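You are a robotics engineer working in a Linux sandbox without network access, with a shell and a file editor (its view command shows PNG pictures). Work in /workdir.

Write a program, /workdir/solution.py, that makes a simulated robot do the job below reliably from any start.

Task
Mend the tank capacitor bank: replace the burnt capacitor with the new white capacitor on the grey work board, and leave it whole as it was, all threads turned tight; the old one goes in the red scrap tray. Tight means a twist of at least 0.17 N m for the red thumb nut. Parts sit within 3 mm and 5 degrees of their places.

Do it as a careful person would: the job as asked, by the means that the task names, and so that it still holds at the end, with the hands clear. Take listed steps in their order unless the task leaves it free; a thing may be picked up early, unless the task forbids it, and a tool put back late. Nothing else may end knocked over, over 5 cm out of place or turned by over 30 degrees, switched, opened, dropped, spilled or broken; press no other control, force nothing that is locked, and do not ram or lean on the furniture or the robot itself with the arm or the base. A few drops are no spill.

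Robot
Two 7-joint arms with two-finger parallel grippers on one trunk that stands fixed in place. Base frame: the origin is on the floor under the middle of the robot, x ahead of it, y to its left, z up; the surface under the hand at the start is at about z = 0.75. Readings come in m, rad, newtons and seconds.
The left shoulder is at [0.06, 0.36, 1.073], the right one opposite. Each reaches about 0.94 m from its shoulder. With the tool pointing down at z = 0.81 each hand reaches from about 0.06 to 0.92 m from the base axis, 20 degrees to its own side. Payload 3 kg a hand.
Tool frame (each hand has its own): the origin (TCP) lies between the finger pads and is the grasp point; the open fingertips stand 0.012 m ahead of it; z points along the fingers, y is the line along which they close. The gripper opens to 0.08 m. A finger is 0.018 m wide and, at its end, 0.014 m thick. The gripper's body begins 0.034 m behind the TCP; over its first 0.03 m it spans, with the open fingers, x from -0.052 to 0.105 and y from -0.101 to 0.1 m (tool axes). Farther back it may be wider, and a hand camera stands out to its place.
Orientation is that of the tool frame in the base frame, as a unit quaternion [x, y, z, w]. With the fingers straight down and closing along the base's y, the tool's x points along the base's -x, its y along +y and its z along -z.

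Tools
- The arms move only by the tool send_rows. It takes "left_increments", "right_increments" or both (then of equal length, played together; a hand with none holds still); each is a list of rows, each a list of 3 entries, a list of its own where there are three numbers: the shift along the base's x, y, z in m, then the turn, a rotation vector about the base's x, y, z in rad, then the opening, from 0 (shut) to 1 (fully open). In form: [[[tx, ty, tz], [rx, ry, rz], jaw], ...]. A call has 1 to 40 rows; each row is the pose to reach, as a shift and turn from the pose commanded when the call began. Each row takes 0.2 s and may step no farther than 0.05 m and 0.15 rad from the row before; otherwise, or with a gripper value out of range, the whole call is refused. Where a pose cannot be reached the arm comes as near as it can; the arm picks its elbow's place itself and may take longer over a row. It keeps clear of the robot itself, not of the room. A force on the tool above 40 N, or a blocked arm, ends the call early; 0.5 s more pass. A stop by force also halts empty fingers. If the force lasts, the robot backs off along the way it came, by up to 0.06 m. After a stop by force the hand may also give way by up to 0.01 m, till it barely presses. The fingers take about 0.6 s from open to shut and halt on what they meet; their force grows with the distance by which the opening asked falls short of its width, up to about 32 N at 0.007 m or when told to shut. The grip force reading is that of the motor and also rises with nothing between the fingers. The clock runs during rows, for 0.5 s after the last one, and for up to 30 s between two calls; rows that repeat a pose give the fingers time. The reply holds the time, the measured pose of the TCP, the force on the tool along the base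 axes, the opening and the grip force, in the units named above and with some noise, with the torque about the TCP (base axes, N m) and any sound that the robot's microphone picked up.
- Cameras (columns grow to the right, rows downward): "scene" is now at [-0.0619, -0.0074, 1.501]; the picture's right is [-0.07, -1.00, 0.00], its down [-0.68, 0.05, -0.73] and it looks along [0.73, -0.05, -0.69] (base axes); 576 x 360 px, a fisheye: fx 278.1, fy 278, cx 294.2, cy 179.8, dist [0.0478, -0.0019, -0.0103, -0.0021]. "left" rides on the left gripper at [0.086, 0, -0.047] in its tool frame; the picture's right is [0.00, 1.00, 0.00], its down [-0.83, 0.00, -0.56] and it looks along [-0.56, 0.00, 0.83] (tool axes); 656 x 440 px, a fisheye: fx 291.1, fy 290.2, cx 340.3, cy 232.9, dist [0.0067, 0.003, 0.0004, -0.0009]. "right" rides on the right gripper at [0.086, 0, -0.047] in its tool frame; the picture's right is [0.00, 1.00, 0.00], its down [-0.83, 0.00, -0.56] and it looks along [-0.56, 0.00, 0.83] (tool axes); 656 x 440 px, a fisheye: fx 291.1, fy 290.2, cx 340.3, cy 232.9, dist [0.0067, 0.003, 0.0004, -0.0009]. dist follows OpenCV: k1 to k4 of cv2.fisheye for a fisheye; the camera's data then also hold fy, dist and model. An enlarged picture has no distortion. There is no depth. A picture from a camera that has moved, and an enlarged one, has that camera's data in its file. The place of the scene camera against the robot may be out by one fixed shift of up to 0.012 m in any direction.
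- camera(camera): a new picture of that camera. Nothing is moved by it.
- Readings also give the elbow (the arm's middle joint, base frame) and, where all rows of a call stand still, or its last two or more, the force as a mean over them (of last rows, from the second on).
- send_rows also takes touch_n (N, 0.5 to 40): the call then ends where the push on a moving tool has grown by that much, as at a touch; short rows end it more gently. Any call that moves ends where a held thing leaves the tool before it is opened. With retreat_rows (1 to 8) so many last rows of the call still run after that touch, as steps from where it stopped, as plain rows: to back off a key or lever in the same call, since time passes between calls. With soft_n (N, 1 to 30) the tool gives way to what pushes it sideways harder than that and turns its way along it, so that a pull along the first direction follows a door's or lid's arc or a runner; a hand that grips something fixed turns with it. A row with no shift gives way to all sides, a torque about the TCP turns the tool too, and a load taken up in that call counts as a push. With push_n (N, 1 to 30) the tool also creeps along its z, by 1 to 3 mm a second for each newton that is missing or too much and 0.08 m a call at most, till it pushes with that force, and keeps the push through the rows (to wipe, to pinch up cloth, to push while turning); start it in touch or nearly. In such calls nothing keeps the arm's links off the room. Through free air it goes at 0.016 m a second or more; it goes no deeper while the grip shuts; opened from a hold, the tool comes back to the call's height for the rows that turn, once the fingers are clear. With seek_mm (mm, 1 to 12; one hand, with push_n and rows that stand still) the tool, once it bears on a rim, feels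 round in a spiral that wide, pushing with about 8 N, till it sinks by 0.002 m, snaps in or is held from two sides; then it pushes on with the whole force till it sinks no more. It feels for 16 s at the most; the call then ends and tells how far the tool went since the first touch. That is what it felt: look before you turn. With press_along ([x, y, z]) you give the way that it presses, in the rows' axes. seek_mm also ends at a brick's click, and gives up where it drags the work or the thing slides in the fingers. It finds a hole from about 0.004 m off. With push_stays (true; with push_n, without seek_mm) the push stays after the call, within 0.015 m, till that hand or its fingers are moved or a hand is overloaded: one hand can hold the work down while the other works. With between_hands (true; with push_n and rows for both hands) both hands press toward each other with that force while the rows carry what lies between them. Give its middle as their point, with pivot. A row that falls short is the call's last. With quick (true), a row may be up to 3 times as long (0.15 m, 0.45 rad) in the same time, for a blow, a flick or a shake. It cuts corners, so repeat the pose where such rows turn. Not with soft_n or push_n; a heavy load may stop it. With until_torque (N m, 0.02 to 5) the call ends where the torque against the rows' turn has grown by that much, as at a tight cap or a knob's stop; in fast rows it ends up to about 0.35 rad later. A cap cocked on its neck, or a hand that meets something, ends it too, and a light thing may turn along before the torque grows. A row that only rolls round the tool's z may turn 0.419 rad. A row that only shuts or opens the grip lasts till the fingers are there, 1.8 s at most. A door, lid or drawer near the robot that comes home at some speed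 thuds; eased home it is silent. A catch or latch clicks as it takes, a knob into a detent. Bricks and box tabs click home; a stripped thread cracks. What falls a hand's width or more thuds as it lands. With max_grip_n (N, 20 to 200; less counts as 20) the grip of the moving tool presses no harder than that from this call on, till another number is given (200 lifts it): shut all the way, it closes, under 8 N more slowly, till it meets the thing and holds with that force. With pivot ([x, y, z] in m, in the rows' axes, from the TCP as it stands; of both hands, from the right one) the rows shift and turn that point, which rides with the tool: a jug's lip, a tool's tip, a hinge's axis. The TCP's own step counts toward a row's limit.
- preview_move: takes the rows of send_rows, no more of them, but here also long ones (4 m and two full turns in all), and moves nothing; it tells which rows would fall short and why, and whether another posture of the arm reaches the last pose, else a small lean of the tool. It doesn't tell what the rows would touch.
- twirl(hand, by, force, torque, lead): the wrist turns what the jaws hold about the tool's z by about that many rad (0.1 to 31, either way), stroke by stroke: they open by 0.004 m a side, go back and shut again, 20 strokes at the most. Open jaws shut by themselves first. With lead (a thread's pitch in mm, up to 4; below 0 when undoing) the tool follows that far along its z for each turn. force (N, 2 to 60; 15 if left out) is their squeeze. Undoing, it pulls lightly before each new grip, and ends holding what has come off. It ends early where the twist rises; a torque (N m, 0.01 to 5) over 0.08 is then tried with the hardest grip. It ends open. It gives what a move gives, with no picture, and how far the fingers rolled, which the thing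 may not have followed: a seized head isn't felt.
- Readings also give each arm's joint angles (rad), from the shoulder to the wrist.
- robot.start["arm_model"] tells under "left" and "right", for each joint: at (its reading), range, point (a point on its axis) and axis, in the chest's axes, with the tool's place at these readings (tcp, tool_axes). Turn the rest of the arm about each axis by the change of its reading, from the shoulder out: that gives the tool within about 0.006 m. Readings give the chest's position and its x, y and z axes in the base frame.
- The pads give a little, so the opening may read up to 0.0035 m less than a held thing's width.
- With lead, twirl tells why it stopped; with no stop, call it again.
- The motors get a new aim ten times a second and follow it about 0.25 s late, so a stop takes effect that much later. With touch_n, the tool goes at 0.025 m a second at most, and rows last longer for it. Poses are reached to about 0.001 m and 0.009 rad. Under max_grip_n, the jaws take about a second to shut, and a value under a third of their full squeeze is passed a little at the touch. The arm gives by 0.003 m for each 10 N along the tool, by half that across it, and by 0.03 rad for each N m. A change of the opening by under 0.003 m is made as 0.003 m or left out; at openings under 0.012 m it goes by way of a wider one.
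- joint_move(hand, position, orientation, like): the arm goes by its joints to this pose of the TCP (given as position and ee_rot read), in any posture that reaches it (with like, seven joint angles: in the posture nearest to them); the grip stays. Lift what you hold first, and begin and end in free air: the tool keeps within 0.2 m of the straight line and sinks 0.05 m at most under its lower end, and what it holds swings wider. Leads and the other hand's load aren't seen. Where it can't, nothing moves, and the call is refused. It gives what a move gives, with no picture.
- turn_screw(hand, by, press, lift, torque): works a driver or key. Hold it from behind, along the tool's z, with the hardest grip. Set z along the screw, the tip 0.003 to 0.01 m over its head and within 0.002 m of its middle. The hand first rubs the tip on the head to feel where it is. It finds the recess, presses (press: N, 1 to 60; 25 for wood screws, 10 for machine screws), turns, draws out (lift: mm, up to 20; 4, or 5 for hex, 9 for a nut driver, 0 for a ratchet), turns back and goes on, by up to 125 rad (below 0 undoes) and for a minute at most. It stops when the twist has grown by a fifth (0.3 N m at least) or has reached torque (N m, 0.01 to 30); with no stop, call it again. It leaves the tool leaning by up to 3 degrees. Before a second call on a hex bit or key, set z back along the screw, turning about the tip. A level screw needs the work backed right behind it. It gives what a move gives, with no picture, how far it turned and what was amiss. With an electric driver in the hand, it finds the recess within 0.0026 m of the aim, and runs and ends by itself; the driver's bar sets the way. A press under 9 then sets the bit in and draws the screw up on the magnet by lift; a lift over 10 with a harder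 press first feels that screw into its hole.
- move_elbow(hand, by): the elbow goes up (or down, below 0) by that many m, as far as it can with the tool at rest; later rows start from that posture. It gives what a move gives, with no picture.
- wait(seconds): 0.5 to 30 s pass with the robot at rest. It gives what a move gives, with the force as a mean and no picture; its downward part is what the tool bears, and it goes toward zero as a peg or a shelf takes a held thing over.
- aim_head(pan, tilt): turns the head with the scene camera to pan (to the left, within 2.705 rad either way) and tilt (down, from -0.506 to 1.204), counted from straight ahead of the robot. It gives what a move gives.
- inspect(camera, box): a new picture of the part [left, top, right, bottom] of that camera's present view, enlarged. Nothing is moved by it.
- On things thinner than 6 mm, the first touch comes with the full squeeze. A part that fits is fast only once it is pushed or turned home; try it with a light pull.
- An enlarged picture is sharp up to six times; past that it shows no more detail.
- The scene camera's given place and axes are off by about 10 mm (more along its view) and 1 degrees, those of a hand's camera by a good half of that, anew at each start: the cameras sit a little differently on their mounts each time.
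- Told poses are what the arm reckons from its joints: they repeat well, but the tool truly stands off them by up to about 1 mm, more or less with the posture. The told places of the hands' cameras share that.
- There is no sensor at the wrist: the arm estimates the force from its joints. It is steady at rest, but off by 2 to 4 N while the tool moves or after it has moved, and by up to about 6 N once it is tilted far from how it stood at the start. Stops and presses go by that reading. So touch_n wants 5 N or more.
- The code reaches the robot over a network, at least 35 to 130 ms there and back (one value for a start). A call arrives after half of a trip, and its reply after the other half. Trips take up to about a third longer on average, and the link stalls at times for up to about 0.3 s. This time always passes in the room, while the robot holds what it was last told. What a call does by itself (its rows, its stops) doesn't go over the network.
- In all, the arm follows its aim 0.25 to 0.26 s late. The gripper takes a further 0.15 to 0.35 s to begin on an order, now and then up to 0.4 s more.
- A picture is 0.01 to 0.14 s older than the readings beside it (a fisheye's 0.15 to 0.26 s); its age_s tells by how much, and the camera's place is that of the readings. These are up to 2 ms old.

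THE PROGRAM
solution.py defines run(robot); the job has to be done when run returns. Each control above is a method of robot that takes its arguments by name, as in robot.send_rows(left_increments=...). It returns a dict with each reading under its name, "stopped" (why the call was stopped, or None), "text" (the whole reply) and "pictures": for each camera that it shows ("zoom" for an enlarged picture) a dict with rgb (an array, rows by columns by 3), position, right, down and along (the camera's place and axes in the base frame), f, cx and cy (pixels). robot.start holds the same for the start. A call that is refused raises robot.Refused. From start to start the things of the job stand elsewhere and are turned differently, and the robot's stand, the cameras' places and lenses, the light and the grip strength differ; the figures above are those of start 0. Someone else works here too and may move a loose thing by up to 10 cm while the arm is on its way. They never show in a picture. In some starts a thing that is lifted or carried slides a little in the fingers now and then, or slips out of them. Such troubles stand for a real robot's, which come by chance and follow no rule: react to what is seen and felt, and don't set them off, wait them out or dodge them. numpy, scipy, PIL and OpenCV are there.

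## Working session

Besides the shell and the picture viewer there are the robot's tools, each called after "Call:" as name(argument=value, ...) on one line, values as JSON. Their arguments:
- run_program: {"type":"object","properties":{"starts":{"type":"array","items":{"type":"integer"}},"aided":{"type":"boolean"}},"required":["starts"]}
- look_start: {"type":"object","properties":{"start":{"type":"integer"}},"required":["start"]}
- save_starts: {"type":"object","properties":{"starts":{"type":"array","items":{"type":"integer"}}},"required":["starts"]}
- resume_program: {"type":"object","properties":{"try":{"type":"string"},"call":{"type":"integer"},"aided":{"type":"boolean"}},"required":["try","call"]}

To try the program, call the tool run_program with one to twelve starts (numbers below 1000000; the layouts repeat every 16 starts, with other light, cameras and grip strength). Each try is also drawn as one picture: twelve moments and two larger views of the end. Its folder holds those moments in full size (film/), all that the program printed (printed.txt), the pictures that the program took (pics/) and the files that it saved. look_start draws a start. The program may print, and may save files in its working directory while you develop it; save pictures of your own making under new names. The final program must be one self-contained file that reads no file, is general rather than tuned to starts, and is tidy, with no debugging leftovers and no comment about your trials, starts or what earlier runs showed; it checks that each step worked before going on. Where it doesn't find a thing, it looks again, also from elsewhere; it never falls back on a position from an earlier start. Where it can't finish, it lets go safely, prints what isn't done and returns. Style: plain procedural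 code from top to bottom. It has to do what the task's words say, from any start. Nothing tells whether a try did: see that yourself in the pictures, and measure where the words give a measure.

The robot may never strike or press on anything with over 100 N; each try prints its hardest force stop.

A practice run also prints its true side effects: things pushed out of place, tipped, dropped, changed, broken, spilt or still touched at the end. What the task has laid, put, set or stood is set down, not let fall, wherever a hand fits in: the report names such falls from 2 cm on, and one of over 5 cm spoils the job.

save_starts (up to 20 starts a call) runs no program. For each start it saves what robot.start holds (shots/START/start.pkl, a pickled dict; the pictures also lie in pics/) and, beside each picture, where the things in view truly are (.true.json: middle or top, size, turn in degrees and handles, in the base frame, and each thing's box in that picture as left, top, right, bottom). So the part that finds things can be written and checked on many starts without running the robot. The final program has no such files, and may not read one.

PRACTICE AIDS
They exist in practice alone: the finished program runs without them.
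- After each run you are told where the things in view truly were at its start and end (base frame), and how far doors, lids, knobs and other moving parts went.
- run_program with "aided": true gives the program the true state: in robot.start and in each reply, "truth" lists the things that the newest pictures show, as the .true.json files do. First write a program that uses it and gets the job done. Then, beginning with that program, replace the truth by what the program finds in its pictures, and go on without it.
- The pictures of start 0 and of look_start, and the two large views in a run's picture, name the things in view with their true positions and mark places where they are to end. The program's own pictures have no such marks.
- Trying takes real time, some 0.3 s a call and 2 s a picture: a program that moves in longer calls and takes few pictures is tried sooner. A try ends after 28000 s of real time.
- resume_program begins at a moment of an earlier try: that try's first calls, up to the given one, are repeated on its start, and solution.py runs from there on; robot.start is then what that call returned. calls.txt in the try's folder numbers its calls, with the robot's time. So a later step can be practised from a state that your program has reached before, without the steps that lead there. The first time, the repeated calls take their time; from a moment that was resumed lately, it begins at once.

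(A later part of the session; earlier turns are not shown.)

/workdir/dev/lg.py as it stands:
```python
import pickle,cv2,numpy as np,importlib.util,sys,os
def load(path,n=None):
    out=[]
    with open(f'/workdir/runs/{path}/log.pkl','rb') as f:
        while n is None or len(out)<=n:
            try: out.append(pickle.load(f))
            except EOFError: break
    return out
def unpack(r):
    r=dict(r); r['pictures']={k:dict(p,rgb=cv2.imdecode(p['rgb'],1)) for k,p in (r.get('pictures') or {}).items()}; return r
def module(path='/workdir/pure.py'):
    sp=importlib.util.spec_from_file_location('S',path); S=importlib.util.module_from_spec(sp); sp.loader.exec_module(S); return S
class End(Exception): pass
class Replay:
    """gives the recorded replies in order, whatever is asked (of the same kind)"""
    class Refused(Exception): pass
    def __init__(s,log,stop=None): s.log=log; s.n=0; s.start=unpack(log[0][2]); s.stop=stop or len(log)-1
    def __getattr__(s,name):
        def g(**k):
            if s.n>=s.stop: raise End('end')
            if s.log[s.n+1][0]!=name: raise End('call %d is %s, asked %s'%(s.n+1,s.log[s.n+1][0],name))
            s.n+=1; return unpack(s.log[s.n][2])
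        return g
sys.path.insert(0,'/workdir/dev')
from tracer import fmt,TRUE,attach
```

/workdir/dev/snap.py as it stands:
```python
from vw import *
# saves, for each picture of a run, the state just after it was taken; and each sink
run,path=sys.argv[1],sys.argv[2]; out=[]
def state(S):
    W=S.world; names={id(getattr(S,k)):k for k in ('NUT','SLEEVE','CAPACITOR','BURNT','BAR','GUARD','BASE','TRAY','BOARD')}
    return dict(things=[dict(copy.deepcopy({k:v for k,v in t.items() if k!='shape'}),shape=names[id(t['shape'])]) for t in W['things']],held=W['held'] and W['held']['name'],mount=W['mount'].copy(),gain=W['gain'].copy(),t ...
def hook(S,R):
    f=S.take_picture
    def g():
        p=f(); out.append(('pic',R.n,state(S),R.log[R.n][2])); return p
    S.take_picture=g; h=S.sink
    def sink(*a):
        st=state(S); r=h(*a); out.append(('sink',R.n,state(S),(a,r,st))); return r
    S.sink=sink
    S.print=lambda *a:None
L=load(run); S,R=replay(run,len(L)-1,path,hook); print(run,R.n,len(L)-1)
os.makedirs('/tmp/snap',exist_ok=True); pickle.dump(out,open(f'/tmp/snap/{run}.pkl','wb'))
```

Call:
run_program(starts=[0,8,19,21,22,26,27,28,30,31,33,36], aided=true)

```text
start 0: the program ran to its end; ended at 959 s after 428 calls; force stops 0; side effects: none; picture: runs/032_start0/film.png
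truly, at the start (base frame, m): white capacitor middle [0.802, 0.095, 0.796], turned -135.0 degrees; white capacitor middle [0.776, 0.069, 0.796], turned -135.0 degrees; white capacitor middle [0.697, 0.091, 0.782], turned -169.0 degrees; white capacitor middle [0.725, 0.018, 0.796], turned -135.0 degrees; copper bus bar middle [0.764, 0.057, 0.824], turned -135.0 degrees; blue spacer sleeve middle [0.823, 0.116, 0.828], turned -135.0 degrees; blue spacer sleeve middle [0.704, -0.003, 0.828], turned -135.0 degrees; yellow guard middle [0.764, 0.057, 0.846], turned -135.0 degrees; red thumb nut middle [0.823, 0.116, 0.847], turned -135.0 degrees; red thumb nut middle [0.704, -0.003, 0.847], turned -135.0 degrees; burnt capacitor middle [0.751, 0.044, 0.796], turned -135.0 degrees; red scrap tray top [0.641, -0.112, 0.76], turned -99.0 degrees; red scrap tray middle [0.641, -0.112, 0.77], turned -99.0 degrees; tank bank leaflet middle [0.827, -0.184, 0.883], turned -135.0 degrees
truly, at the end (base frame, m): white capacitor middle [0.799, 0.097, 0.796], turned -135.0 degrees; white capacitor middle [0.774, 0.071, 0.796], turned -134.0 degrees; white capacitor middle [0.749, 0.045, 0.796], turned 131.0 degrees; white capacitor middle [0.724, 0.02, 0.796], turned -135.0 degrees; copper bus bar middle [0.761, 0.058, 0.824], turned -134.0 degrees; blue spacer sleeve middle [0.82, 0.118, 0.828], turned -166.0 degrees; blue spacer sleeve middle [0.702, -0.001, 0.828], turned -165.0 degrees; yellow guard middle [0.761, 0.058, 0.846], turned -135.0 degrees; red thumb nut middle [0.82, 0.119, 0.847], turned 155.0 degrees; red thumb nut middle [0.703, -0.001, 0.847], turned -92.0 degrees; burnt capacitor middle [0.64, -0.112, 0.786], turned 165.0 degrees; red scrap tray top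 [0.641, -0.112, 0.76], turned -99.0 degrees; capacitor bank base middle [0.761, 0.059, 0.806], turned -134.0 degrees; grey work board middle [0.764, 0.056, 0.758], turned -135.0 degrees; red scrap tray middle [0.641, -0.112, 0.77], turned -99.0 degrees; tank bank leaflet middle [0.827, -0.184, 0.883], turned -135.0 degrees
truly, parts that move: bench supply voltage knob turns from 0 (shut) to 270 (open) degrees: 0 at the start, 0 to 0 on the way, 0 at the end
DROP nut 1 t 97.9
Looking for the nut 1 again: it slipped out of the fingers.
DROP new capacitor t 356.6
Looking for the new capacitor again: it slipped out of the fingers.
DROP bus bar t 424.0
Looking for the bus bar again: it slipped out of the fingers.
DROP nut 2 t 579.5
Looking for the nut 2 again: it slipped out of the fingers.
DROP nut 2 t 608.6
Looking for the nut 2 again: it slipped out of the fingers.
The bank is mended.
t 959.1 cpu 78

start 8: the program ran to its end; ended at 836 s after 358 calls; force stops 0; side effects: none; picture: runs/032_start8/film.png
truly, at the start (base frame, m): white capacitor middle [0.802, 0.095, 0.796], turned -135.0 degrees; white capacitor middle [0.776, 0.069, 0.796], turned -135.0 degrees; white capacitor middle [0.654, -0.026, 0.782], turned 121.0 degrees; white capacitor middle [0.725, 0.018, 0.796], turned -135.0 degrees; copper bus bar middle [0.764, 0.057, 0.824], turned -135.0 degrees; blue spacer sleeve middle [0.704, -0.003, 0.828], turned -135.0 degrees; yellow guard middle [0.764, 0.057, 0.846], turned -135.0 degrees; red thumb nut middle [0.823, 0.116, 0.847], turned -135.0 degrees; red thumb nut middle [0.704, -0.003, 0.847], turned -135.0 degrees; burnt capacitor middle [0.751, 0.044, 0.796], turned -135.0 degrees; red scrap tray top [0.559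, -0.099, 0.76], turned -135.0 degrees; red scrap tray middle [0.559, -0.099, 0.77], turned -135.0 degrees; tank bank leaflet middle [0.827, -0.184, 0.883], turned -135.0 degrees; capacitor bank base middle [0.764, 0.057, 0.806], turned -135.0 degrees; grey work board middle [0.764, 0.057, 0.758], turned -135.0 degrees
truly, at the end (base frame, m): white capacitor middle [0.799, 0.096, 0.796], turned -134.0 degrees; white capacitor middle [0.774, 0.07, 0.796], turned -134.0 degrees; white capacitor middle [0.749, 0.045, 0.796], turned 167.0 degrees; white capacitor middle [0.725, 0.019, 0.796], turned -134.0 degrees; copper bus bar middle [0.762, 0.057, 0.824], turned -134.0 degrees; blue spacer sleeve middle [0.82, 0.117, 0.828], turned -167.0 degrees; blue spacer sleeve middle [0.703, -0.004, 0.828], turned -180.0 degrees; yellow guard middle [0.762, 0.057, 0.846], turned -134.0 degrees; red thumb nut middle [0.82, 0.118, 0.847], turned 101.0 degrees; red thumb nut middle [0.704, -0.003, 0.847], turned 23.0 degrees; burnt capacitor middle [0.56, -0.1, 0.786], turned 165.0 degrees; red scrap tray top [0.559, -0.1, 0.76], turned -135.0 degrees; capacitor bank base middle [0.762, 0.057, 0.806], turned -134.0 degrees; grey work board middle [0.764, 0.056, 0.758], turned -135.0 degrees; tank bank leaflet middle [0.827, -0.184, 0.883], turned -135.0 degrees; red scrap tray middle [0.559, -0.1, 0.77], turned -135.0 degrees
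truly, parts that move: bench supply current limit knob turns from 0 (shut) to 270 (open) degrees: 135 at the start, 135 to 135 on the way, 135 at the end; bench supply voltage knob turns from 0 (shut) to 270 (open) degrees: 0 at the start, 0 to 0 on the way, 0 at the end
DROP guard t 423.5
Looking for the guard again: it slipped out of the fingers.
The bank is mended.
t 836.4 cpu 45

start 19: the program ran to its end; ended at 886 s after 400 calls; force stops 0; side effects: none; picture: runs/032_start19/film.png
truly, at the start (base frame, m): white capacitor middle [0.802, 0.095, 0.796], turned -135.0 degrees; white capacitor middle [0.776, 0.069, 0.796], turned -135.0 degrees; white capacitor middle [0.645, -0.123, 0.782], turned 136.0 degrees; white capacitor middle [0.725, 0.018, 0.796], turned -135.0 degrees; copper bus bar middle [0.764, 0.057, 0.824], turned -135.0 degrees; blue spacer sleeve middle [0.704, -0.003, 0.828], turned -135.0 degrees; yellow guard middle [0.764, 0.057, 0.846], turned -135.0 degrees; red thumb nut middle [0.823, 0.116, 0.847], turned -135.0 degrees; red thumb nut middle [0.704, -0.003, 0.847], turned -135.0 degrees; burnt capacitor middle [0.751, 0.044, 0.796], turned -135.0 degrees; red scrap tray top [0.559, -0.099, 0.76], turned -135.0 degrees; red scrap tray middle [0.559, -0.099, 0.77], turned -135.0 degrees; capacitor bank base middle [0.764, 0.057, 0.806], turned -135.0 degrees; grey work board middle [0.764, 0.057, 0.758], turned -135.0 degrees; tank bank leaflet middle [0.827, -0.184, 0.883], turned -135.0 degrees
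truly, at the end (base frame, m): white capacitor middle [0.802, 0.098, 0.796], turned -134.0 degrees; white capacitor middle [0.777, 0.072, 0.796], turned -134.0 degrees; white capacitor middle [0.752, 0.047, 0.796], turned 78.0 degrees; white capacitor middle [0.727, 0.02, 0.796], turned -133.0 degrees; copper bus bar middle [0.764, 0.059, 0.824], turned -134.0 degrees; blue spacer sleeve middle [0.822, 0.119, 0.828], turned -168.0 degrees; blue spacer sleeve middle [0.706, -0.002, 0.828], turned -178.0 degrees; yellow guard middle [0.764, 0.059, 0.846], turned -134.0 degrees; red thumb nut middle [0.822, 0.12, 0.847], turned 101.0 degrees; red thumb nut middle [0.706, -0.002, 0.847], turned 59.0 degrees; burnt capacitor middle [0.561, -0.101, 0.786], turned 165.0 degrees; red scrap tray top [0.559, -0.099, 0.76], turned -135.0 degrees; capacitor bank base middle [0.764, 0.059, 0.806], turned -134.0 degrees; grey work board middle [0.764, 0.056, 0.758], turned -135.0 degrees; tank bank leaflet middle [0.827, -0.184, 0.883], turned -135.0 degrees; red scrap tray middle [0.559, -0.099, 0.77], turned -135.0 degrees
truly, parts that move: bench supply voltage knob turns from 0 (shut) to 270 (open) degrees: 0 at the start, 0 to 0 on the way, 0 at the end; bench supply current limit knob turns from 0 (shut) to 270 (open) degrees: 135 at the start, 135 to 135 on the way, 135 at the end
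DROP bus bar t 361.1
Looking for the bus bar again: it slipped out of the fingers.
The bank is mended.
t 886.1 cpu 53

start 21: the program ran to its end; ended at 909 s after 384 calls; force stops 0; side effects: none; picture: runs/032_start21/film.png
truly, at the start (base frame, m): white capacitor middle [0.802, 0.095, 0.796], turned -135.0 degrees; white capacitor middle [0.776, 0.069, 0.796], turned -135.0 degrees; white capacitor middle [0.642, -0.158, 0.782], turned -144.0 degrees; white capacitor middle [0.725, 0.018, 0.796], turned -135.0 degrees; copper bus bar middle [0.764, 0.057, 0.824], turned -135.0 degrees; blue spacer sleeve middle [0.704, -0.003, 0.828], turned -135.0 degrees; yellow guard middle [0.764, 0.057, 0.846], turned -135.0 degrees; red thumb nut middle [0.823, 0.116, 0.847], turned -135.0 degrees; red thumb nut middle [0.704, -0.003, 0.847], turned -135.0 degrees; burnt capacitor middle [0.751, 0.044, 0.796], turned -135.0 degrees; red scrap tray top [0.595, -0.047, 0.76], turned -110.0 degrees; tank bank leaflet middle [0.82, -0.196, 0.883], turned -136.0 degrees; red scrap tray middle [0.595, -0.047, 0.77], turned -110.0 degrees; gate transformer board middle [0.838, -0.444, 0.764], turned 40.0 degrees
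truly, at the end (base frame, m): white capacitor middle [0.802, 0.096, 0.796], turned -134.0 degrees; white capacitor middle [0.777, 0.071, 0.796], turned -134.0 degrees; white capacitor middle [0.752, 0.044, 0.796], turned 135.0 degrees; white capacitor middle [0.727, 0.019, 0.796], turned -134.0 degrees; copper bus bar middle [0.765, 0.057, 0.824], turned -134.0 degrees; blue spacer sleeve middle [0.824, 0.118, 0.828], turned 178.0 degrees; blue spacer sleeve middle [0.706, -0.002, 0.828], turned 179.0 degrees; yellow guard middle [0.765, 0.057, 0.846], turned -135.0 degrees; red thumb nut middle [0.823, 0.118, 0.847], turned 101.0 degrees; red thumb nut middle [0.706, -0.003, 0.847], turned 49.0 degrees; burnt capacitor middle [0.597, -0.047, 0.786], turned 165.0 degrees; red scrap tray top [0.595, -0.047, 0.76], turned -110.0 degrees; capacitor bank base middle [0.765, 0.058, 0.806], turned -134.0 degrees; grey work board middle [0.764, 0.057, 0.758], turned -135.0 degrees; red scrap tray middle [0.595, -0.047, 0.77], turned -110.0 degrees; tank bank leaflet middle [0.82, -0.196, 0.883], turned -136.0 degrees
DROP new capacitor t 326.8
Looking for the new capacitor again: it slipped out of the fingers.
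DROP guard t 471.6
Looking for the guard again: it slipped out of the fingers.
The bank is mended.
t 909.2 cpu 71

start 22: the program ran to its end; ended at 962 s after 581 calls; force stops 0; side effects: none; picture: runs/032_start22/film.png
truly, at the start (base frame, m): white capacitor middle [0.802, 0.095, 0.796], turned -135.0 degrees; white capacitor middle [0.776, 0.069, 0.796], turned -135.0 degrees; white capacitor middle [0.6, -0.025, 0.782], turned -9.0 degrees; white capacitor middle [0.725, 0.019, 0.796], turned -135.0 degrees; copper bus bar middle [0.764, 0.057, 0.824], turned -135.0 degrees; blue spacer sleeve middle [0.704, -0.003, 0.828], turned -135.0 degrees; yellow guard middle [0.764, 0.057, 0.846], turned -135.0 degrees; red thumb nut middle [0.823, 0.116, 0.847], turned -135.0 degrees; red thumb nut middle [0.704, -0.003, 0.847], turned -135.0 degrees; burnt capacitor middle [0.751, 0.044, 0.796], turned -135.0 degrees; red scrap tray top [0.559, -0.099, 0.76], turned -135.0 degrees; red scrap tray middle [0.559, -0.099, 0.77], turned -135.0 degrees; tank bank leaflet middle [0.841, -0.166, 0.883], turned -135.0 degrees; transformer wire middle [0.856, -0.395, 0.753]; transformer wire middle [0.859, -0.394, 0.753]; gate transformer board middle [0.838, -0.444, 0.764], turned 40.0 degrees
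truly, at the end (base frame, m): white capacitor middle [0.805, 0.095, 0.796], turned -136.0 degrees; white capacitor middle [0.779, 0.07, 0.796], turned -135.0 degrees; white capacitor middle [0.753, 0.044, 0.796], turned 127.0 degrees; white capacitor middle [0.728, 0.019, 0.796], turned -136.0 degrees; copper bus bar middle [0.766, 0.057, 0.824], turned -136.0 degrees; blue spacer sleeve middle [0.826, 0.116, 0.828], turned -179.0 degrees; blue spacer sleeve middle [0.706, -0.002, 0.828], turned 178.0 degrees; yellow guard middle [0.766, 0.057, 0.846], turned -135.0 degrees; red thumb nut middle [0.806, 0.14, 0.776], turned -24.0 degrees; red thumb nut middle [0.64, 0.046, 0.762], turned 155.0 degrees; burnt capacitor middle [0.56, -0.099, 0.786], turned -20.0 degrees; red scrap tray top [0.559, -0.099, 0.76], turned -135.0 degrees; capacitor bank base middle [0.766, 0.057, 0.806], turned -135.0 degrees; grey work board middle [0.764, 0.057, 0.758], turned -135.0 degrees; supply lead plug middle [0.98, 0.032, 0.753], turned -135.0 degrees; tank bank leaflet middle [0.841, -0.166, 0.883], turned -135.0 degrees
DROP nut 2 t 183.4
Looking for the nut 2 again: it slipped out of the fingers.
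DROP guard t 239.5
Looking for the guard again: it slipped out of the fingers.
DROP burnt capacitor t 375.1
Looking for the burnt capacitor again: it slipped out of the fingers.
DROP nut 2 t 676.2
Looking for the nut 2 again: it slipped out of the fingers.
Looking for the nut 2 again: there was no room for the fingers round it.
Looking for the nut 2 again: there was no room for the fingers round it.
Looking for the nut 2 again: there was no room for the fingers round it.
Looking for the nut 2 again: there was no room for the fingers round it.
Looking for the nut 2 again: there was no room for the fingers round it.
Looking for the nut 2 again: there was no room for the fingers round it.
Looking for the nut 2 again: there was no room for the fingers round it.
Looking for the nut 2 again: there was no room for the fingers round it.
Looking for the nut 2 again: there was no room for the fingers round it.
Stopped: the nut 2 does not go where it belongs. Not done: putting the bank together, tightening the nuts.
t 962.2 cpu 244

start 26: the program ran to its end; ended at 729 s after 314 calls; force stops 0; side effects: none; picture: runs/032_start26/film.png
truly, at the start (base frame, m): white capacitor middle [0.802, 0.095, 0.796], turned -135.0 degrees; white capacitor middle [0.776, 0.069, 0.796], turned -135.0 degrees; white capacitor middle [0.752, 0.147, 0.782], turned 106.0 degrees; white capacitor middle [0.725, 0.018, 0.796], turned -135.0 degrees; copper bus bar middle [0.764, 0.057, 0.824], turned -135.0 degrees; blue spacer sleeve middle [0.823, 0.116, 0.828], turned -135.0 degrees; blue spacer sleeve middle [0.704, -0.003, 0.828], turned -135.0 degrees; yellow guard middle [0.764, 0.057, 0.846], turned -135.0 degrees; red thumb nut middle [0.823, 0.116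, 0.847], turned -135.0 degrees; red thumb nut middle [0.704, -0.003, 0.847], turned -135.0 degrees; burnt capacitor middle [0.751, 0.044, 0.796], turned -135.0 degrees; red scrap tray top [0.559, -0.099, 0.76], turned -135.0 degrees; tank bank leaflet middle [0.821, -0.193, 0.883], turned -136.0 degrees; red scrap tray middle [0.559, -0.099, 0.77], turned -135.0 degrees; gate transformer board middle [0.838, -0.444, 0.764], turned 40.0 degrees
truly, at the end (base frame, m): white capacitor middle [0.8, 0.098, 0.796], turned -134.0 degrees; white capacitor middle [0.774, 0.071, 0.796], turned -134.0 degrees; white capacitor middle [0.749, 0.046, 0.796], turned -177.0 degrees; white capacitor middle [0.724, 0.02, 0.796], turned -134.0 degrees; copper bus bar middle [0.762, 0.058, 0.824], turned -134.0 degrees; blue spacer sleeve middle [0.821, 0.119, 0.828], turned 180.0 degrees; blue spacer sleeve middle [0.703, -0.002, 0.828], turned -180.0 degrees; yellow guard middle [0.761, 0.058, 0.846], turned -134.0 degrees; red thumb nut middle [0.82, 0.119, 0.847], turned 56.0 degrees; red thumb nut middle [0.703, -0.002, 0.847], turned 49.0 degrees; burnt capacitor middle [0.56, -0.101, 0.786], turned -75.0 degrees; red scrap tray top [0.559, -0.099, 0.76], turned -135.0 degrees; capacitor bank base middle [0.762, 0.059, 0.806], turned -134.0 degrees; grey work board middle [0.764, 0.056, 0.758], turned -135.0 degrees; tank bank leaflet middle [0.821, -0.193, 0.883], turned -136.0 degrees; red scrap tray middle [0.559, -0.099, 0.77], turned -135.0 degrees
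The bank is mended.
t 729.3 cpu 19

start 27: the program ran to its end; ended at 886 s after 377 calls; force stops 0; side effects: none; picture: runs/032_start27/film.png
truly, at the start (base frame, m): white capacitor middle [0.802, 0.095, 0.796], turned -135.0 degrees; white capacitor middle [0.776, 0.069, 0.796], turned -135.0 degrees; white capacitor middle [0.709, 0.117, 0.782], turned -99.0 degrees; white capacitor middle [0.725, 0.019, 0.796], turned -135.0 degrees; copper bus bar middle [0.764, 0.057, 0.824], turned -135.0 degrees; blue spacer sleeve middle [0.823, 0.116, 0.828], turned -135.0 degrees; blue spacer sleeve middle [0.704, -0.003, 0.828], turned -135.0 degrees; yellow guard middle [0.764, 0.057, 0.846], turned -135.0 degrees; red thumb nut middle [0.823, 0.116, 0.847], turned -135.0 degrees; red thumb nut middle [0.704, -0.003, 0.847], turned -135.0 degrees; burnt capacitor middle [0.751, 0.044, 0.796], turned -135.0 degrees; red scrap tray top [0.559, -0.099, 0.76], turned -135.0 degrees; red scrap tray middle [0.559, -0.099, 0.77], turned -135.0 degrees; tank bank leaflet middle [0.817, -0.196, 0.883], turned -137.0 degrees; capacitor bank base middle [0.764, 0.057, 0.806], turned -135.0 degrees; grey work board middle [0.764, 0.057, 0.758], turned -135.0 degrees
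truly, at the end (base frame, m): white capacitor middle [0.799, 0.095, 0.796], turned -134.0 degrees; white capacitor middle [0.773, 0.069, 0.796], turned -134.0 degrees; white capacitor middle [0.749, 0.043, 0.796], turned -158.0 degrees; white capacitor middle [0.724, 0.018, 0.796], turned -134.0 degrees; copper bus bar middle [0.762, 0.056, 0.824], turned -134.0 degrees; blue spacer sleeve middle [0.82, 0.116, 0.828], turned 155.0 degrees; blue spacer sleeve middle [0.703, -0.004, 0.828], turned -153.0 degrees; yellow guard middle [0.761, 0.056, 0.846], turned -134.0 degrees; red thumb nut middle [0.82, 0.117, 0.847], turned 102.0 degrees; red thumb nut middle [0.703, -0.004, 0.847], turned 94.0 degrees; burnt capacitor middle [0.559, -0.101, 0.786], turned -75.0 degrees; red scrap tray top [0.559, -0.1, 0.76], turned -135.0 degrees; capacitor bank base middle [0.761, 0.057, 0.806], turned -134.0 degrees; grey work board middle [0.764, 0.056, 0.758], turned -135.0 degrees; tank bank leaflet middle [0.817, -0.196, 0.883], turned -137.0 degrees; red scrap tray middle [0.559, -0.1, 0.77], turned -135.0 degrees
truly, parts that move: bench supply voltage knob turns from 0 (shut) to 270 (open) degrees: 0 at the start, 0 to 0 on the way, 0 at the end
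DROP guard t 220.2
Looking for the guard again: it slipped out of the fingers.
DROP nut 2 t 525.4
Looking for the nut 2 again: it slipped out of the fingers.
DROP nut 1 t 576.1
Looking for the nut 1 again: it slipped out of the fingers.
The bank is mended.
t 886.3 cpu 62

start 28: the program ran to its end; ended at 1190 s after 515 calls; force stops 0; side effects: none; picture: runs/032_start28/film.png
truly, at the start (base frame, m): white capacitor middle [0.802, 0.095, 0.796], turned -135.0 degrees; white capacitor middle [0.776, 0.069, 0.796], turned -135.0 degrees; white capacitor middle [0.664, 0.057, 0.782], turned 66.0 degrees; white capacitor middle [0.725, 0.019, 0.796], turned -135.0 degrees; copper bus bar middle [0.764, 0.057, 0.824], turned -135.0 degrees; blue spacer sleeve middle [0.823, 0.116, 0.828], turned -135.0 degrees; blue spacer sleeve middle [0.704, -0.003, 0.828], turned -135.0 degrees; yellow guard middle [0.764, 0.057, 0.846], turned -135.0 degrees; red thumb nut middle [0.823, 0.116, 0.847], turned -135.0 degrees; red thumb nut middle [0.704, -0.003, 0.847], turned -135.0 degrees; burnt capacitor middle [0.751, 0.044, 0.796], turned -135.0 degrees; red scrap tray top [0.595, -0.057, 0.76], turned -18.0 degrees; tank bank leaflet middle [0.827, -0.183, 0.883], turned -135.0 degrees; red scrap tray middle [0.595, -0.057, 0.77], turned -18.0 degrees; gate transformer board middle [0.838, -0.444, 0.764], turned 40.0 degrees; capacitor bank base middle [0.764, 0.057, 0.806], turned -135.0 degrees
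truly, at the end (base frame, m): white capacitor middle [0.8, 0.098, 0.796], turned -134.0 degrees; white capacitor middle [0.774, 0.072, 0.796], turned -135.0 degrees; white capacitor middle [0.75, 0.046, 0.796], turned -25.0 degrees; white capacitor middle [0.725, 0.02, 0.796], turned -136.0 degrees; copper bus bar middle [0.763, 0.059, 0.824], turned -134.0 degrees; blue spacer sleeve middle [0.821, 0.118, 0.828], turned -177.0 degrees; blue spacer sleeve middle [0.703, 0.0, 0.828], turned -22.0 degrees; yellow guard middle [0.761, 0.059, 0.846], turned -135.0 degrees; red thumb nut middle [0.821, 0.119, 0.847], turned 58.0 degrees; red thumb nut middle [0.703, -0.001, 0.847], turned 92.0 degrees; burnt capacitor middle [0.592, -0.059, 0.773], turned 75.0 degrees; red scrap tray top [0.595, -0.057, 0.76], turned -18.0 degrees; capacitor bank base middle [0.762, 0.059, 0.806], turned -134.0 degrees; grey work board middle [0.764, 0.057, 0.758], turned -135.0 degrees; red scrap tray middle [0.595, -0.057, 0.77], turned -18.0 degrees; tank bank leaflet middle [0.827, -0.183, 0.883], turned -135.0 degrees
DROP sleeve 2 t 255.2
Looking for the sleeve 2 again: it slipped out of the fingers.
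DROP bus bar t 303.3
Looking for the bus bar again: it slipped out of the fingers.
DROP burnt capacitor t 396.2
Looking for the burnt capacitor again: it slipped out of the fingers.
DROP new capacitor t 627.3
Looking for the new capacitor again: it slipped out of the fingers.
DROP sleeve 1 t 734.4
Looking for the sleeve 1 again: it slipped out of the fingers.
DROP nut 2 t 823.0
Looking for the nut 2 again: it slipped out of the fingers.
The bank is mended.
t 1189.6 cpu 190

start 30: the program ran to its end; ended at 945 s after 393 calls; force stops 0; side effects: none; picture: runs/032_start30/film.png
truly, at the start (base frame, m): white capacitor middle [0.802, 0.095, 0.796], turned -135.0 degrees; white capacitor middle [0.776, 0.069, 0.796], turned -135.0 degrees; white capacitor middle [0.744, -0.086, 0.782], turned -149.0 degrees; white capacitor middle [0.725, 0.019, 0.796], turned -135.0 degrees; copper bus bar middle [0.764, 0.057, 0.824], turned -135.0 degrees; blue spacer sleeve middle [0.823, 0.116, 0.828], turned -135.0 degrees; blue spacer sleeve middle [0.704, -0.003, 0.828], turned -135.0 degrees; yellow guard middle [0.764, 0.057, 0.846], turned -135.0 degrees; red thumb nut middle [0.823, 0.116, 0.847], turned -135.0 degrees; red thumb nut middle [0.704, -0.003, 0.847], turned -135.0 degrees; burnt capacitor middle [0.751, 0.044, 0.796], turned -135.0 degrees; red scrap tray top [0.622, -0.136, 0.76], turned -46.0 degrees; red scrap tray middle [0.622, -0.136, 0.77], turned -46.0 degrees; tank bank leaflet middle [0.827, -0.183, 0.883], turned -135.0 degrees; capacitor bank base middle [0.764, 0.057, 0.806], turned -135.0 degrees; grey work board middle [0.764, 0.057, 0.758], turned -135.0 degrees
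truly, at the end (base frame, m): white capacitor middle [0.799, 0.098, 0.796], turned -134.0 degrees; white capacitor middle [0.774, 0.072, 0.796], turned -134.0 degrees; white capacitor middle [0.749, 0.046, 0.796], turned 152.0 degrees; white capacitor middle [0.724, 0.02, 0.796], turned -134.0 degrees; copper bus bar middle [0.762, 0.059, 0.824], turned -134.0 degrees; blue spacer sleeve middle [0.703, -0.001, 0.828], turned -180.0 degrees; yellow guard middle [0.761, 0.059, 0.846], turned -134.0 degrees; red thumb nut middle [0.82, 0.12, 0.847], turned 58.0 degrees; red thumb nut middle [0.703, -0.001, 0.847], turned 52.0 degrees; burnt capacitor middle [0.623, -0.136, 0.786], turned -75.0 degrees; red scrap tray top [0.622, -0.136, 0.76], turned -46.0 degrees; capacitor bank base middle [0.761, 0.059, 0.806], turned -134.0 degrees; grey work board middle [0.764, 0.057, 0.758], turned -135.0 degrees; tank bank leaflet middle [0.827, -0.183, 0.883], turned -135.0 degrees; red scrap tray middle [0.622, -0.136, 0.77], turned -46.0 degrees; supply lead plug middle [0.98, 0.032, 0.753], turned -135.0 degrees
truly, parts that move: bench supply current limit knob turns from 0 (shut) to 270 (open) degrees: 135 at the start, 135 to 135 on the way, 135 at the end
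DROP guard t 204.8
Looking for the guard again: it slipped out of the fingers.
DROP burnt capacitor t 411.0
Looking for the burnt capacitor again: it slipped out of the fingers.
DROP sleeve 1 t 544.7
Looking for the sleeve 1 again: it slipped out of the fingers.
The bank is mended.
t 944.8 cpu 113

start 31: the program ran to its end; ended at 798 s after 365 calls; force stops 0; side effects: none; picture: runs/032_start31/film.png
truly, at the start (base frame, m): white capacitor middle [0.802, 0.095, 0.796], turned -135.0 degrees; white capacitor middle [0.776, 0.069, 0.796], turned -135.0 degrees; white capacitor middle [0.689, -0.124, 0.782], turned 26.0 degrees; white capacitor middle [0.725, 0.019, 0.796], turned -135.0 degrees; copper bus bar middle [0.764, 0.057, 0.824], turned -135.0 degrees; blue spacer sleeve middle [0.823, 0.116, 0.828], turned -135.0 degrees; blue spacer sleeve middle [0.704, -0.003, 0.828], turned -135.0 degrees; yellow guard middle [0.764, 0.057, 0.846], turned -135.0 degrees; red thumb nut middle [0.823, 0.116, 0.847], turned -135.0 degrees; red thumb nut middle [0.704, -0.003, 0.847], turned -135.0 degrees; burnt capacitor middle [0.751, 0.044, 0.796], turned -135.0 degrees; red scrap tray top [0.559, -0.099, 0.76], turned -135.0 degrees; tank bank leaflet middle [0.827, -0.183, 0.883], turned -135.0 degrees; red scrap tray middle [0.559, -0.099, 0.77], turned -135.0 degrees; gate transformer board middle [0.838, -0.444, 0.764], turned 40.0 degrees; pulse rate knob middle [0.865, -0.499, 0.762], turned to 0.0 degrees (shut 0.0, open 270.0)
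truly, at the end (base frame, m): white capacitor middle [0.8, 0.097, 0.796], turned -134.0 degrees; white capacitor middle [0.775, 0.072, 0.796], turned -134.0 degrees; white capacitor middle [0.749, 0.046, 0.796], turned -34.0 degrees; white capacitor middle [0.725, 0.021, 0.796], turned -134.0 degrees; copper bus bar middle [0.763, 0.059, 0.824], turned -134.0 degrees; blue spacer sleeve middle [0.822, 0.118, 0.828], turned -179.0 degrees; blue spacer sleeve middle [0.704, -0.002, 0.827], turned -172.0 degrees; yellow guard middle [0.763, 0.059, 0.846], turned -134.0 degrees; red thumb nut middle [0.821, 0.119, 0.848], turned 139.0 degrees; red thumb nut middle [0.704, -0.001, 0.847], turned -52.0 degrees; burnt capacitor middle [0.56, -0.099, 0.786], turned -76.0 degrees; red scrap tray top [0.559, -0.099, 0.76], turned -135.0 degrees; capacitor bank base middle [0.762, 0.059, 0.806], turned -135.0 degrees; grey work board middle [0.764, 0.057, 0.758], turned -135.0 degrees; tank bank leaflet middle [0.827, -0.183, 0.883], turned -135.0 degrees; red scrap tray middle [0.559, -0.099, 0.77], turned -135.0 degrees
truly, parts that move: pulse rate knob turns from 0 (shut) to 270 (open) degrees: 0 at the start, 0 to 0 on the way, 0 at the end; bench supply voltage knob turns from 0 (shut) to 270 (open) degrees: 0 at the start, 0 to 0 on the way, 0 at the end
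DROP sleeve 1 t 230.2
Looking for the sleeve 1 again: it slipped out of the fingers.
DROP nut 1 t 463.1
Looking for the nut 1 again: it slipped out of the fingers.
The bank is mended.
t 797.7 cpu 33

start 33: the program ran to its end; ended at 766 s after 345 calls; force stops 0; side effects: none; picture: runs/032_start33/film.png
truly, at the start (base frame, m): white capacitor middle [0.802, 0.095, 0.796], turned -135.0 degrees; white capacitor middle [0.776, 0.069, 0.796], turned -135.0 degrees; white capacitor middle [0.83, 0.013, 0.782], turned -85.0 degrees; white capacitor middle [0.725, 0.019, 0.796], turned -135.0 degrees; copper bus bar middle [0.764, 0.057, 0.824], turned -135.0 degrees; blue spacer sleeve middle [0.823, 0.116, 0.828], turned -135.0 degrees; blue spacer sleeve middle [0.704, -0.003, 0.828], turned -135.0 degrees; yellow guard middle [0.764, 0.057, 0.846], turned -135.0 degrees; red thumb nut middle [0.823, 0.116, 0.847], turned -135.0 degrees; red thumb nut middle [0.704, -0.003, 0.847], turned -135.0 degrees; burnt capacitor middle [0.751, 0.044, 0.796], turned -135.0 degrees; red scrap tray top [0.559, -0.099, 0.76], turned -135.0 degrees; red scrap tray middle [0.559, -0.099, 0.77], turned -135.0 degrees; tank bank leaflet middle [0.83, -0.187, 0.883], turned -136.0 degrees; capacitor bank base middle [0.764, 0.057, 0.806], turned -135.0 degrees
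truly, at the end (base frame, m): white capacitor middle [0.801, 0.097, 0.796], turned -134.0 degrees; white capacitor middle [0.776, 0.071, 0.796], turned -134.0 degrees; white capacitor middle [0.751, 0.045, 0.796], turned -143.0 degrees; white capacitor middle [0.726, 0.019, 0.796], turned -134.0 degrees; copper bus bar middle [0.763, 0.059, 0.824], turned -134.0 degrees; blue spacer sleeve middle [0.822, 0.118, 0.828], turned 179.0 degrees; blue spacer sleeve middle [0.704, -0.003, 0.828], turned -180.0 degrees; yellow guard middle [0.763, 0.058, 0.846], turned -135.0 degrees; red thumb nut middle [0.821, 0.118, 0.847], turned 102.0 degrees; red thumb nut middle [0.705, -0.002, 0.847], turned 152.0 degrees; burnt capacitor middle [0.56, -0.099, 0.786], turned 165.0 degrees; red scrap tray top [0.559, -0.099, 0.76], turned -135.0 degrees; capacitor bank base middle [0.763, 0.058, 0.806], turned -134.0 degrees; grey work board middle [0.764, 0.056, 0.758], turned -135.0 degrees; tank bank leaflet middle [0.83, -0.187, 0.883], turned -136.0 degrees; red scrap tray middle [0.559, -0.099, 0.77], turned -135.0 degrees
truly, parts that move: bench supply current limit knob turns from 0 (shut) to 270 (open) degrees: 135 at the start, 135 to 135 on the way, 135 at the end
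DROP nut 1 t 456.2
Looking for the nut 1 again: it slipped out of the fingers.
The bank is mended.
t 766.3 cpu 24

start 36: the program ran to its end; ended at 364 s after 149 calls; force stops 0; side effects: none; picture: runs/032_start36/film.png
truly, at the start (base frame, m): white capacitor middle [0.802, 0.095, 0.796], turned -135.0 degrees; white capacitor middle [0.776, 0.069, 0.796], turned -135.0 degrees; white capacitor middle [0.75, 0.164, 0.782], turned -9.0 degrees; white capacitor middle [0.725, 0.019, 0.796], turned -135.0 degrees; copper bus bar middle [0.764, 0.057, 0.824], turned -135.0 degrees; blue spacer sleeve middle [0.823, 0.116, 0.828], turned -135.0 degrees; blue spacer sleeve middle [0.704, -0.003, 0.828], turned -135.0 degrees; yellow guard middle [0.764, 0.057, 0.846], turned -135.0 degrees; red thumb nut middle [0.823, 0.116, 0.847], turned -135.0 degrees; red thumb nut middle [0.704, -0.003, 0.847], turned -135.0 degrees; burnt capacitor middle [0.751, 0.044, 0.796], turned -135.0 degrees; red scrap tray top [0.61, -0.146, 0.76], turned 115.0 degrees; red scrap tray middle [0.61, -0.146, 0.77], turned 115.0 degrees; tank bank leaflet middle [0.827, -0.183, 0.883], turned -135.0 degrees
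truly, at the end (base frame, m): white capacitor middle [0.803, 0.095, 0.796], turned -135.0 degrees; white capacitor middle [0.777, 0.07, 0.796], turned -135.0 degrees; white capacitor middle [0.75, 0.164, 0.782], turned -9.0 degrees; white capacitor middle [0.726, 0.019, 0.796], turned -135.0 degrees; copper bus bar middle [0.656, 0.031, 0.764], turned -134.0 degrees; blue spacer sleeve middle [0.623, 0.085, 0.759], turned -135.0 degrees; blue spacer sleeve middle [0.657, 0.12, 0.759], turned -120.0 degrees; yellow guard middle [0.653, 0.168, 0.759], turned -135.0 degrees; red thumb nut middle [0.797, 0.205, 0.762], turned 24.0 degrees; red thumb nut middle [0.639, 0.046, 0.762], turned 111.0 degrees; burnt capacitor middle [0.752, 0.044, 0.796], turned -135.0 degrees; red scrap tray top [0.61, -0.146, 0.76], turned 115.0 degrees; capacitor bank base middle [0.764, 0.057, 0.806], turned -135.0 degrees; grey work board middle [0.764, 0.057, 0.758], turned -135.0 degrees; supply lead plug middle [0.98, 0.032, 0.753], turned -135.0 degrees; tank bank leaflet middle [0.827, -0.183, 0.883], turned -135.0 degrees
truly, parts that move: bench supply current limit knob turns from 0 (shut) to 270 (open) degrees: 135 at the start, 135 to 135 on the way, 135 at the end
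DROP bus bar t 280.6
Looking for the bus bar again: it slipped out of the fingers.
Stopped: the bus bar cannot be found. Not done: taking the bank apart, putting the burnt capacitor in the tray, fitting the new capacitor, putting the bank together, tightening the nuts.
t 364.2 cpu 49
```

```bash
cd /workdir; cat dev/t38.py | head -30; cd dev; python3 t38.py 032 2>&1 | tail -40 | cut -c1-200
```

```text
from lg import *
import glob,re
for run in sorted(glob.glob('/workdir/runs/'+sys.argv[1]+'_*')):
    run=os.path.basename(run); tr=open(f'/workdir/runs/{run}/trace.txt').read()
    m=re.search(r' (\d+) > tighten',tr)
    if not m: continue
    L=load(run); o=[]
    for i in range(int(m[1]),len(L)):
        n,k,r=L[i]
        if n=='camera':
            T=r['truth']; T=T['things'] if isinstance(T,dict) else T
            b=[t for t in T if t['name']=='capacitor bank base']; ns=sorted([t for t in T if t['name']=='red thumb nut'],key=lambda t:-t['centre'][0])
            s='[%s]'%' '.join('%s%d'%('F' if t['centre'][0]>0.76 else 'N',(t['yaw']-b[0]['yaw'])%360) for t in ns) if b else '[]'
            if not o or o[-1]!=s: o.append(s)
        elif n=='twirl': o.append('tw%.1f%s'%(float(re.search(r'rolled: (\S+)',r['text'])[1]),'!' if r['stopped'] else ''))
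        elif n=='send_rows' and k['left_increments'][-1][1][2]<-5 and k['left_increments'][-1][2]==0: o.append('S%.2f'%r['left_wrist_torque'][2])
    print(run[4:],*o)
start0 [F236 N40] tw3.7! tw0.0! [F236 N26] tw4.1! tw0.0! [F289 N43] tw0.2! tw0.2!
start19 [F189 N194] tw3.8! tw0.0! [F184 N177] tw4.0! tw0.2! tw0.2! [F235 N193] tw0.0!
start21 [F177 N134] tw4.5 tw3.7! tw0.0! [F178 N167] tw4.0! tw0.2! tw0.2! [F235 N183] tw0.0!
start26 [F131 N189] tw3.7! tw0.0! [F127 N176] tw3.4! tw0.0! [F190 N183] tw0.0!
start27 [F180 N229] tw3.8! tw0.0! [F167 N218] tw3.5! tw0.0! [F237 N228] tw0.0!
start28 [F131 N243] tw3.7! tw0.0! [F132 N209] tw3.5! tw0.0! [F192 N226] tw0.1!
start30 [F133 N139] tw4.5 tw3.7! tw0.0! [F119 N178] tw3.5! tw0.0! [F192 N186] tw0.0!
start31 [F131 N142] tw4.5 tw0.0! [F132 N83] tw1.3! tw0.0! [F273 N82] tw0.0!
start33 [F175 N301] tw3.7! tw0.0! [F178 N270] tw4.0! tw0.0! [F236 N285] tw0.0!
start8 [F175 N172] tw3.8! tw0.0! [F165 N149] tw3.4! tw0.2! tw0.2! [F235 N157] tw0.3! tw0.4!
```

```bash
cd /workdir && grep "examine nut 2" runs/032_start22/trace.txt | tail -4 | cut -c1-150; grep -v "track" runs/032_start36/trace.txt | tail -14 | cut -c1-150; export OMP_NUM_THREADS=1 OPENBLAS_NUM_THREADS=1; printf "22\n36\n" | timeout 560 xargs -P2 -I{} python3 dev/snap.py 032_start{} dev/v032r.py
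```

```text
 866.9 497    examine nut 2 <89.2 28.7 13.2 y97.6 l0.0> = True <89.2 28.6 13.2 y96.0 l0.0> loose
 896.5 524    examine nut 2 <89.3 28.9 13.2 y93.3 l0.0> = True <89.2 28.6 13.2 y94.6 l0.0> loose
 925.7 551    examine nut 2 <89.2 28.6 13.2 y95.4 l0.0> = True <89.1 28.5 13.2 y95.5 l0.0> loose
 955.2 578    examine nut 2 <89.2 28.6 13.2 y96.9 l0.0> = True <89.2 28.7 13.2 y95.7 l0.0> loose
 263.8 112    sink 0.768 0.008 = 0.0007313 F[0.5, -0.6, 2.4]
 266.2 115 > transfer bus bar parked
 269.2 117    aim plan_grasp bus bar parked 0.05 = <0.8 -0.2 81.2 y89.9 l0.0> 
 278.2 121    lift bus bar = None grip [-0.3 -0.  20.9]
 284.4 126 > find bus bar
 287.6 128    search bus bar (pic) = (<-48.8 51.0 0.4 y0.8 l0.0>,0.2162) 
 306.9 132    search bus bar (pic) = (<-55.3 33.7 0.4 y2.1 l0.0>,0.2536) 
 322.1 138    search bus bar (pic) = (<-92.9 37.7 0.4 y-5.3 l0.0>,0.5715) 
 334.7 142    search bus bar (pic,pic) 0.06 = (<-49.9 51.4 0.4 y-90.1 l0.0>,0.1011) 
 334.7 142    search bus bar (pic,pic) 0.06 = (<-42.7 47.4 -2.9 y72.4 l22.8>,0.104) 
 334.7 142    examine bus bar <-92.9 37.7 0.4 y-5.3 l0.0> = False None loose
 351.4 144    search bus bar (pic) = (<-95.9 38.4 0.4 y-5.3 l0.0>,0.3572) 
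 357.8 146    search bus bar (pic) = (<-90.5 36.8 0.4 y-73.6 l0.0>,0.3721) 
 357.8 146 > withdraw
032_start36 149 149
032_start22 581 581
```

```bash
cd /workdir && ls && ls runs | tail -15 && python3 dev/t38.py 032 | head -40
```

```text
__pycache__
build.py
dev
m.png
m1.png
m2.png
pics
pure.py
runs
shots
solution.py
src
start0
summ.py
030_start7
030_start9
031_start11
032_start0
032_start19
032_start21
032_start22
032_start26
032_start27
032_start28
032_start30
032_start31
032_start33
032_start36
032_start8
start0 [F236 N40] tw3.7! tw0.0! [F236 N26] tw4.1! tw0.0! [F289 N43] tw0.2! tw0.2!
start19 [F189 N194] tw3.8! tw0.0! [F184 N177] tw4.0! tw0.2! tw0.2! [F235 N193] tw0.0!
start21 [F177 N134] tw4.5 tw3.7! tw0.0! [F178 N167] tw4.0! tw0.2! tw0.2! [F235 N183] tw0.0!
start26 [F131 N189] tw3.7! tw0.0! [F127 N176] tw3.4! tw0.0! [F190 N183] tw0.0!
start27 [F180 N229] tw3.8! tw0.0! [F167 N218] tw3.5! tw0.0! [F237 N228] tw0.0!
start28 [F131 N243] tw3.7! tw0.0! [F132 N209] tw3.5! tw0.0! [F192 N226] tw0.1!
start30 [F133 N139] tw4.5 tw3.7! tw0.0! [F119 N178] tw3.5! tw0.0! [F192 N186] tw0.0!
start31 [F131 N142] tw4.5 tw0.0! [F132 N83] tw1.3! tw0.0! [F273 N82] tw0.0!
start33 [F175 N301] tw3.7! tw0.0! [F178 N270] tw4.0! tw0.0! [F236 N285] tw0.0!
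start8 [F175 N172] tw3.8! tw0.0! [F165 N149] tw3.4! tw0.2! tw0.2! [F235 N157] tw0.3! tw0.4!
```

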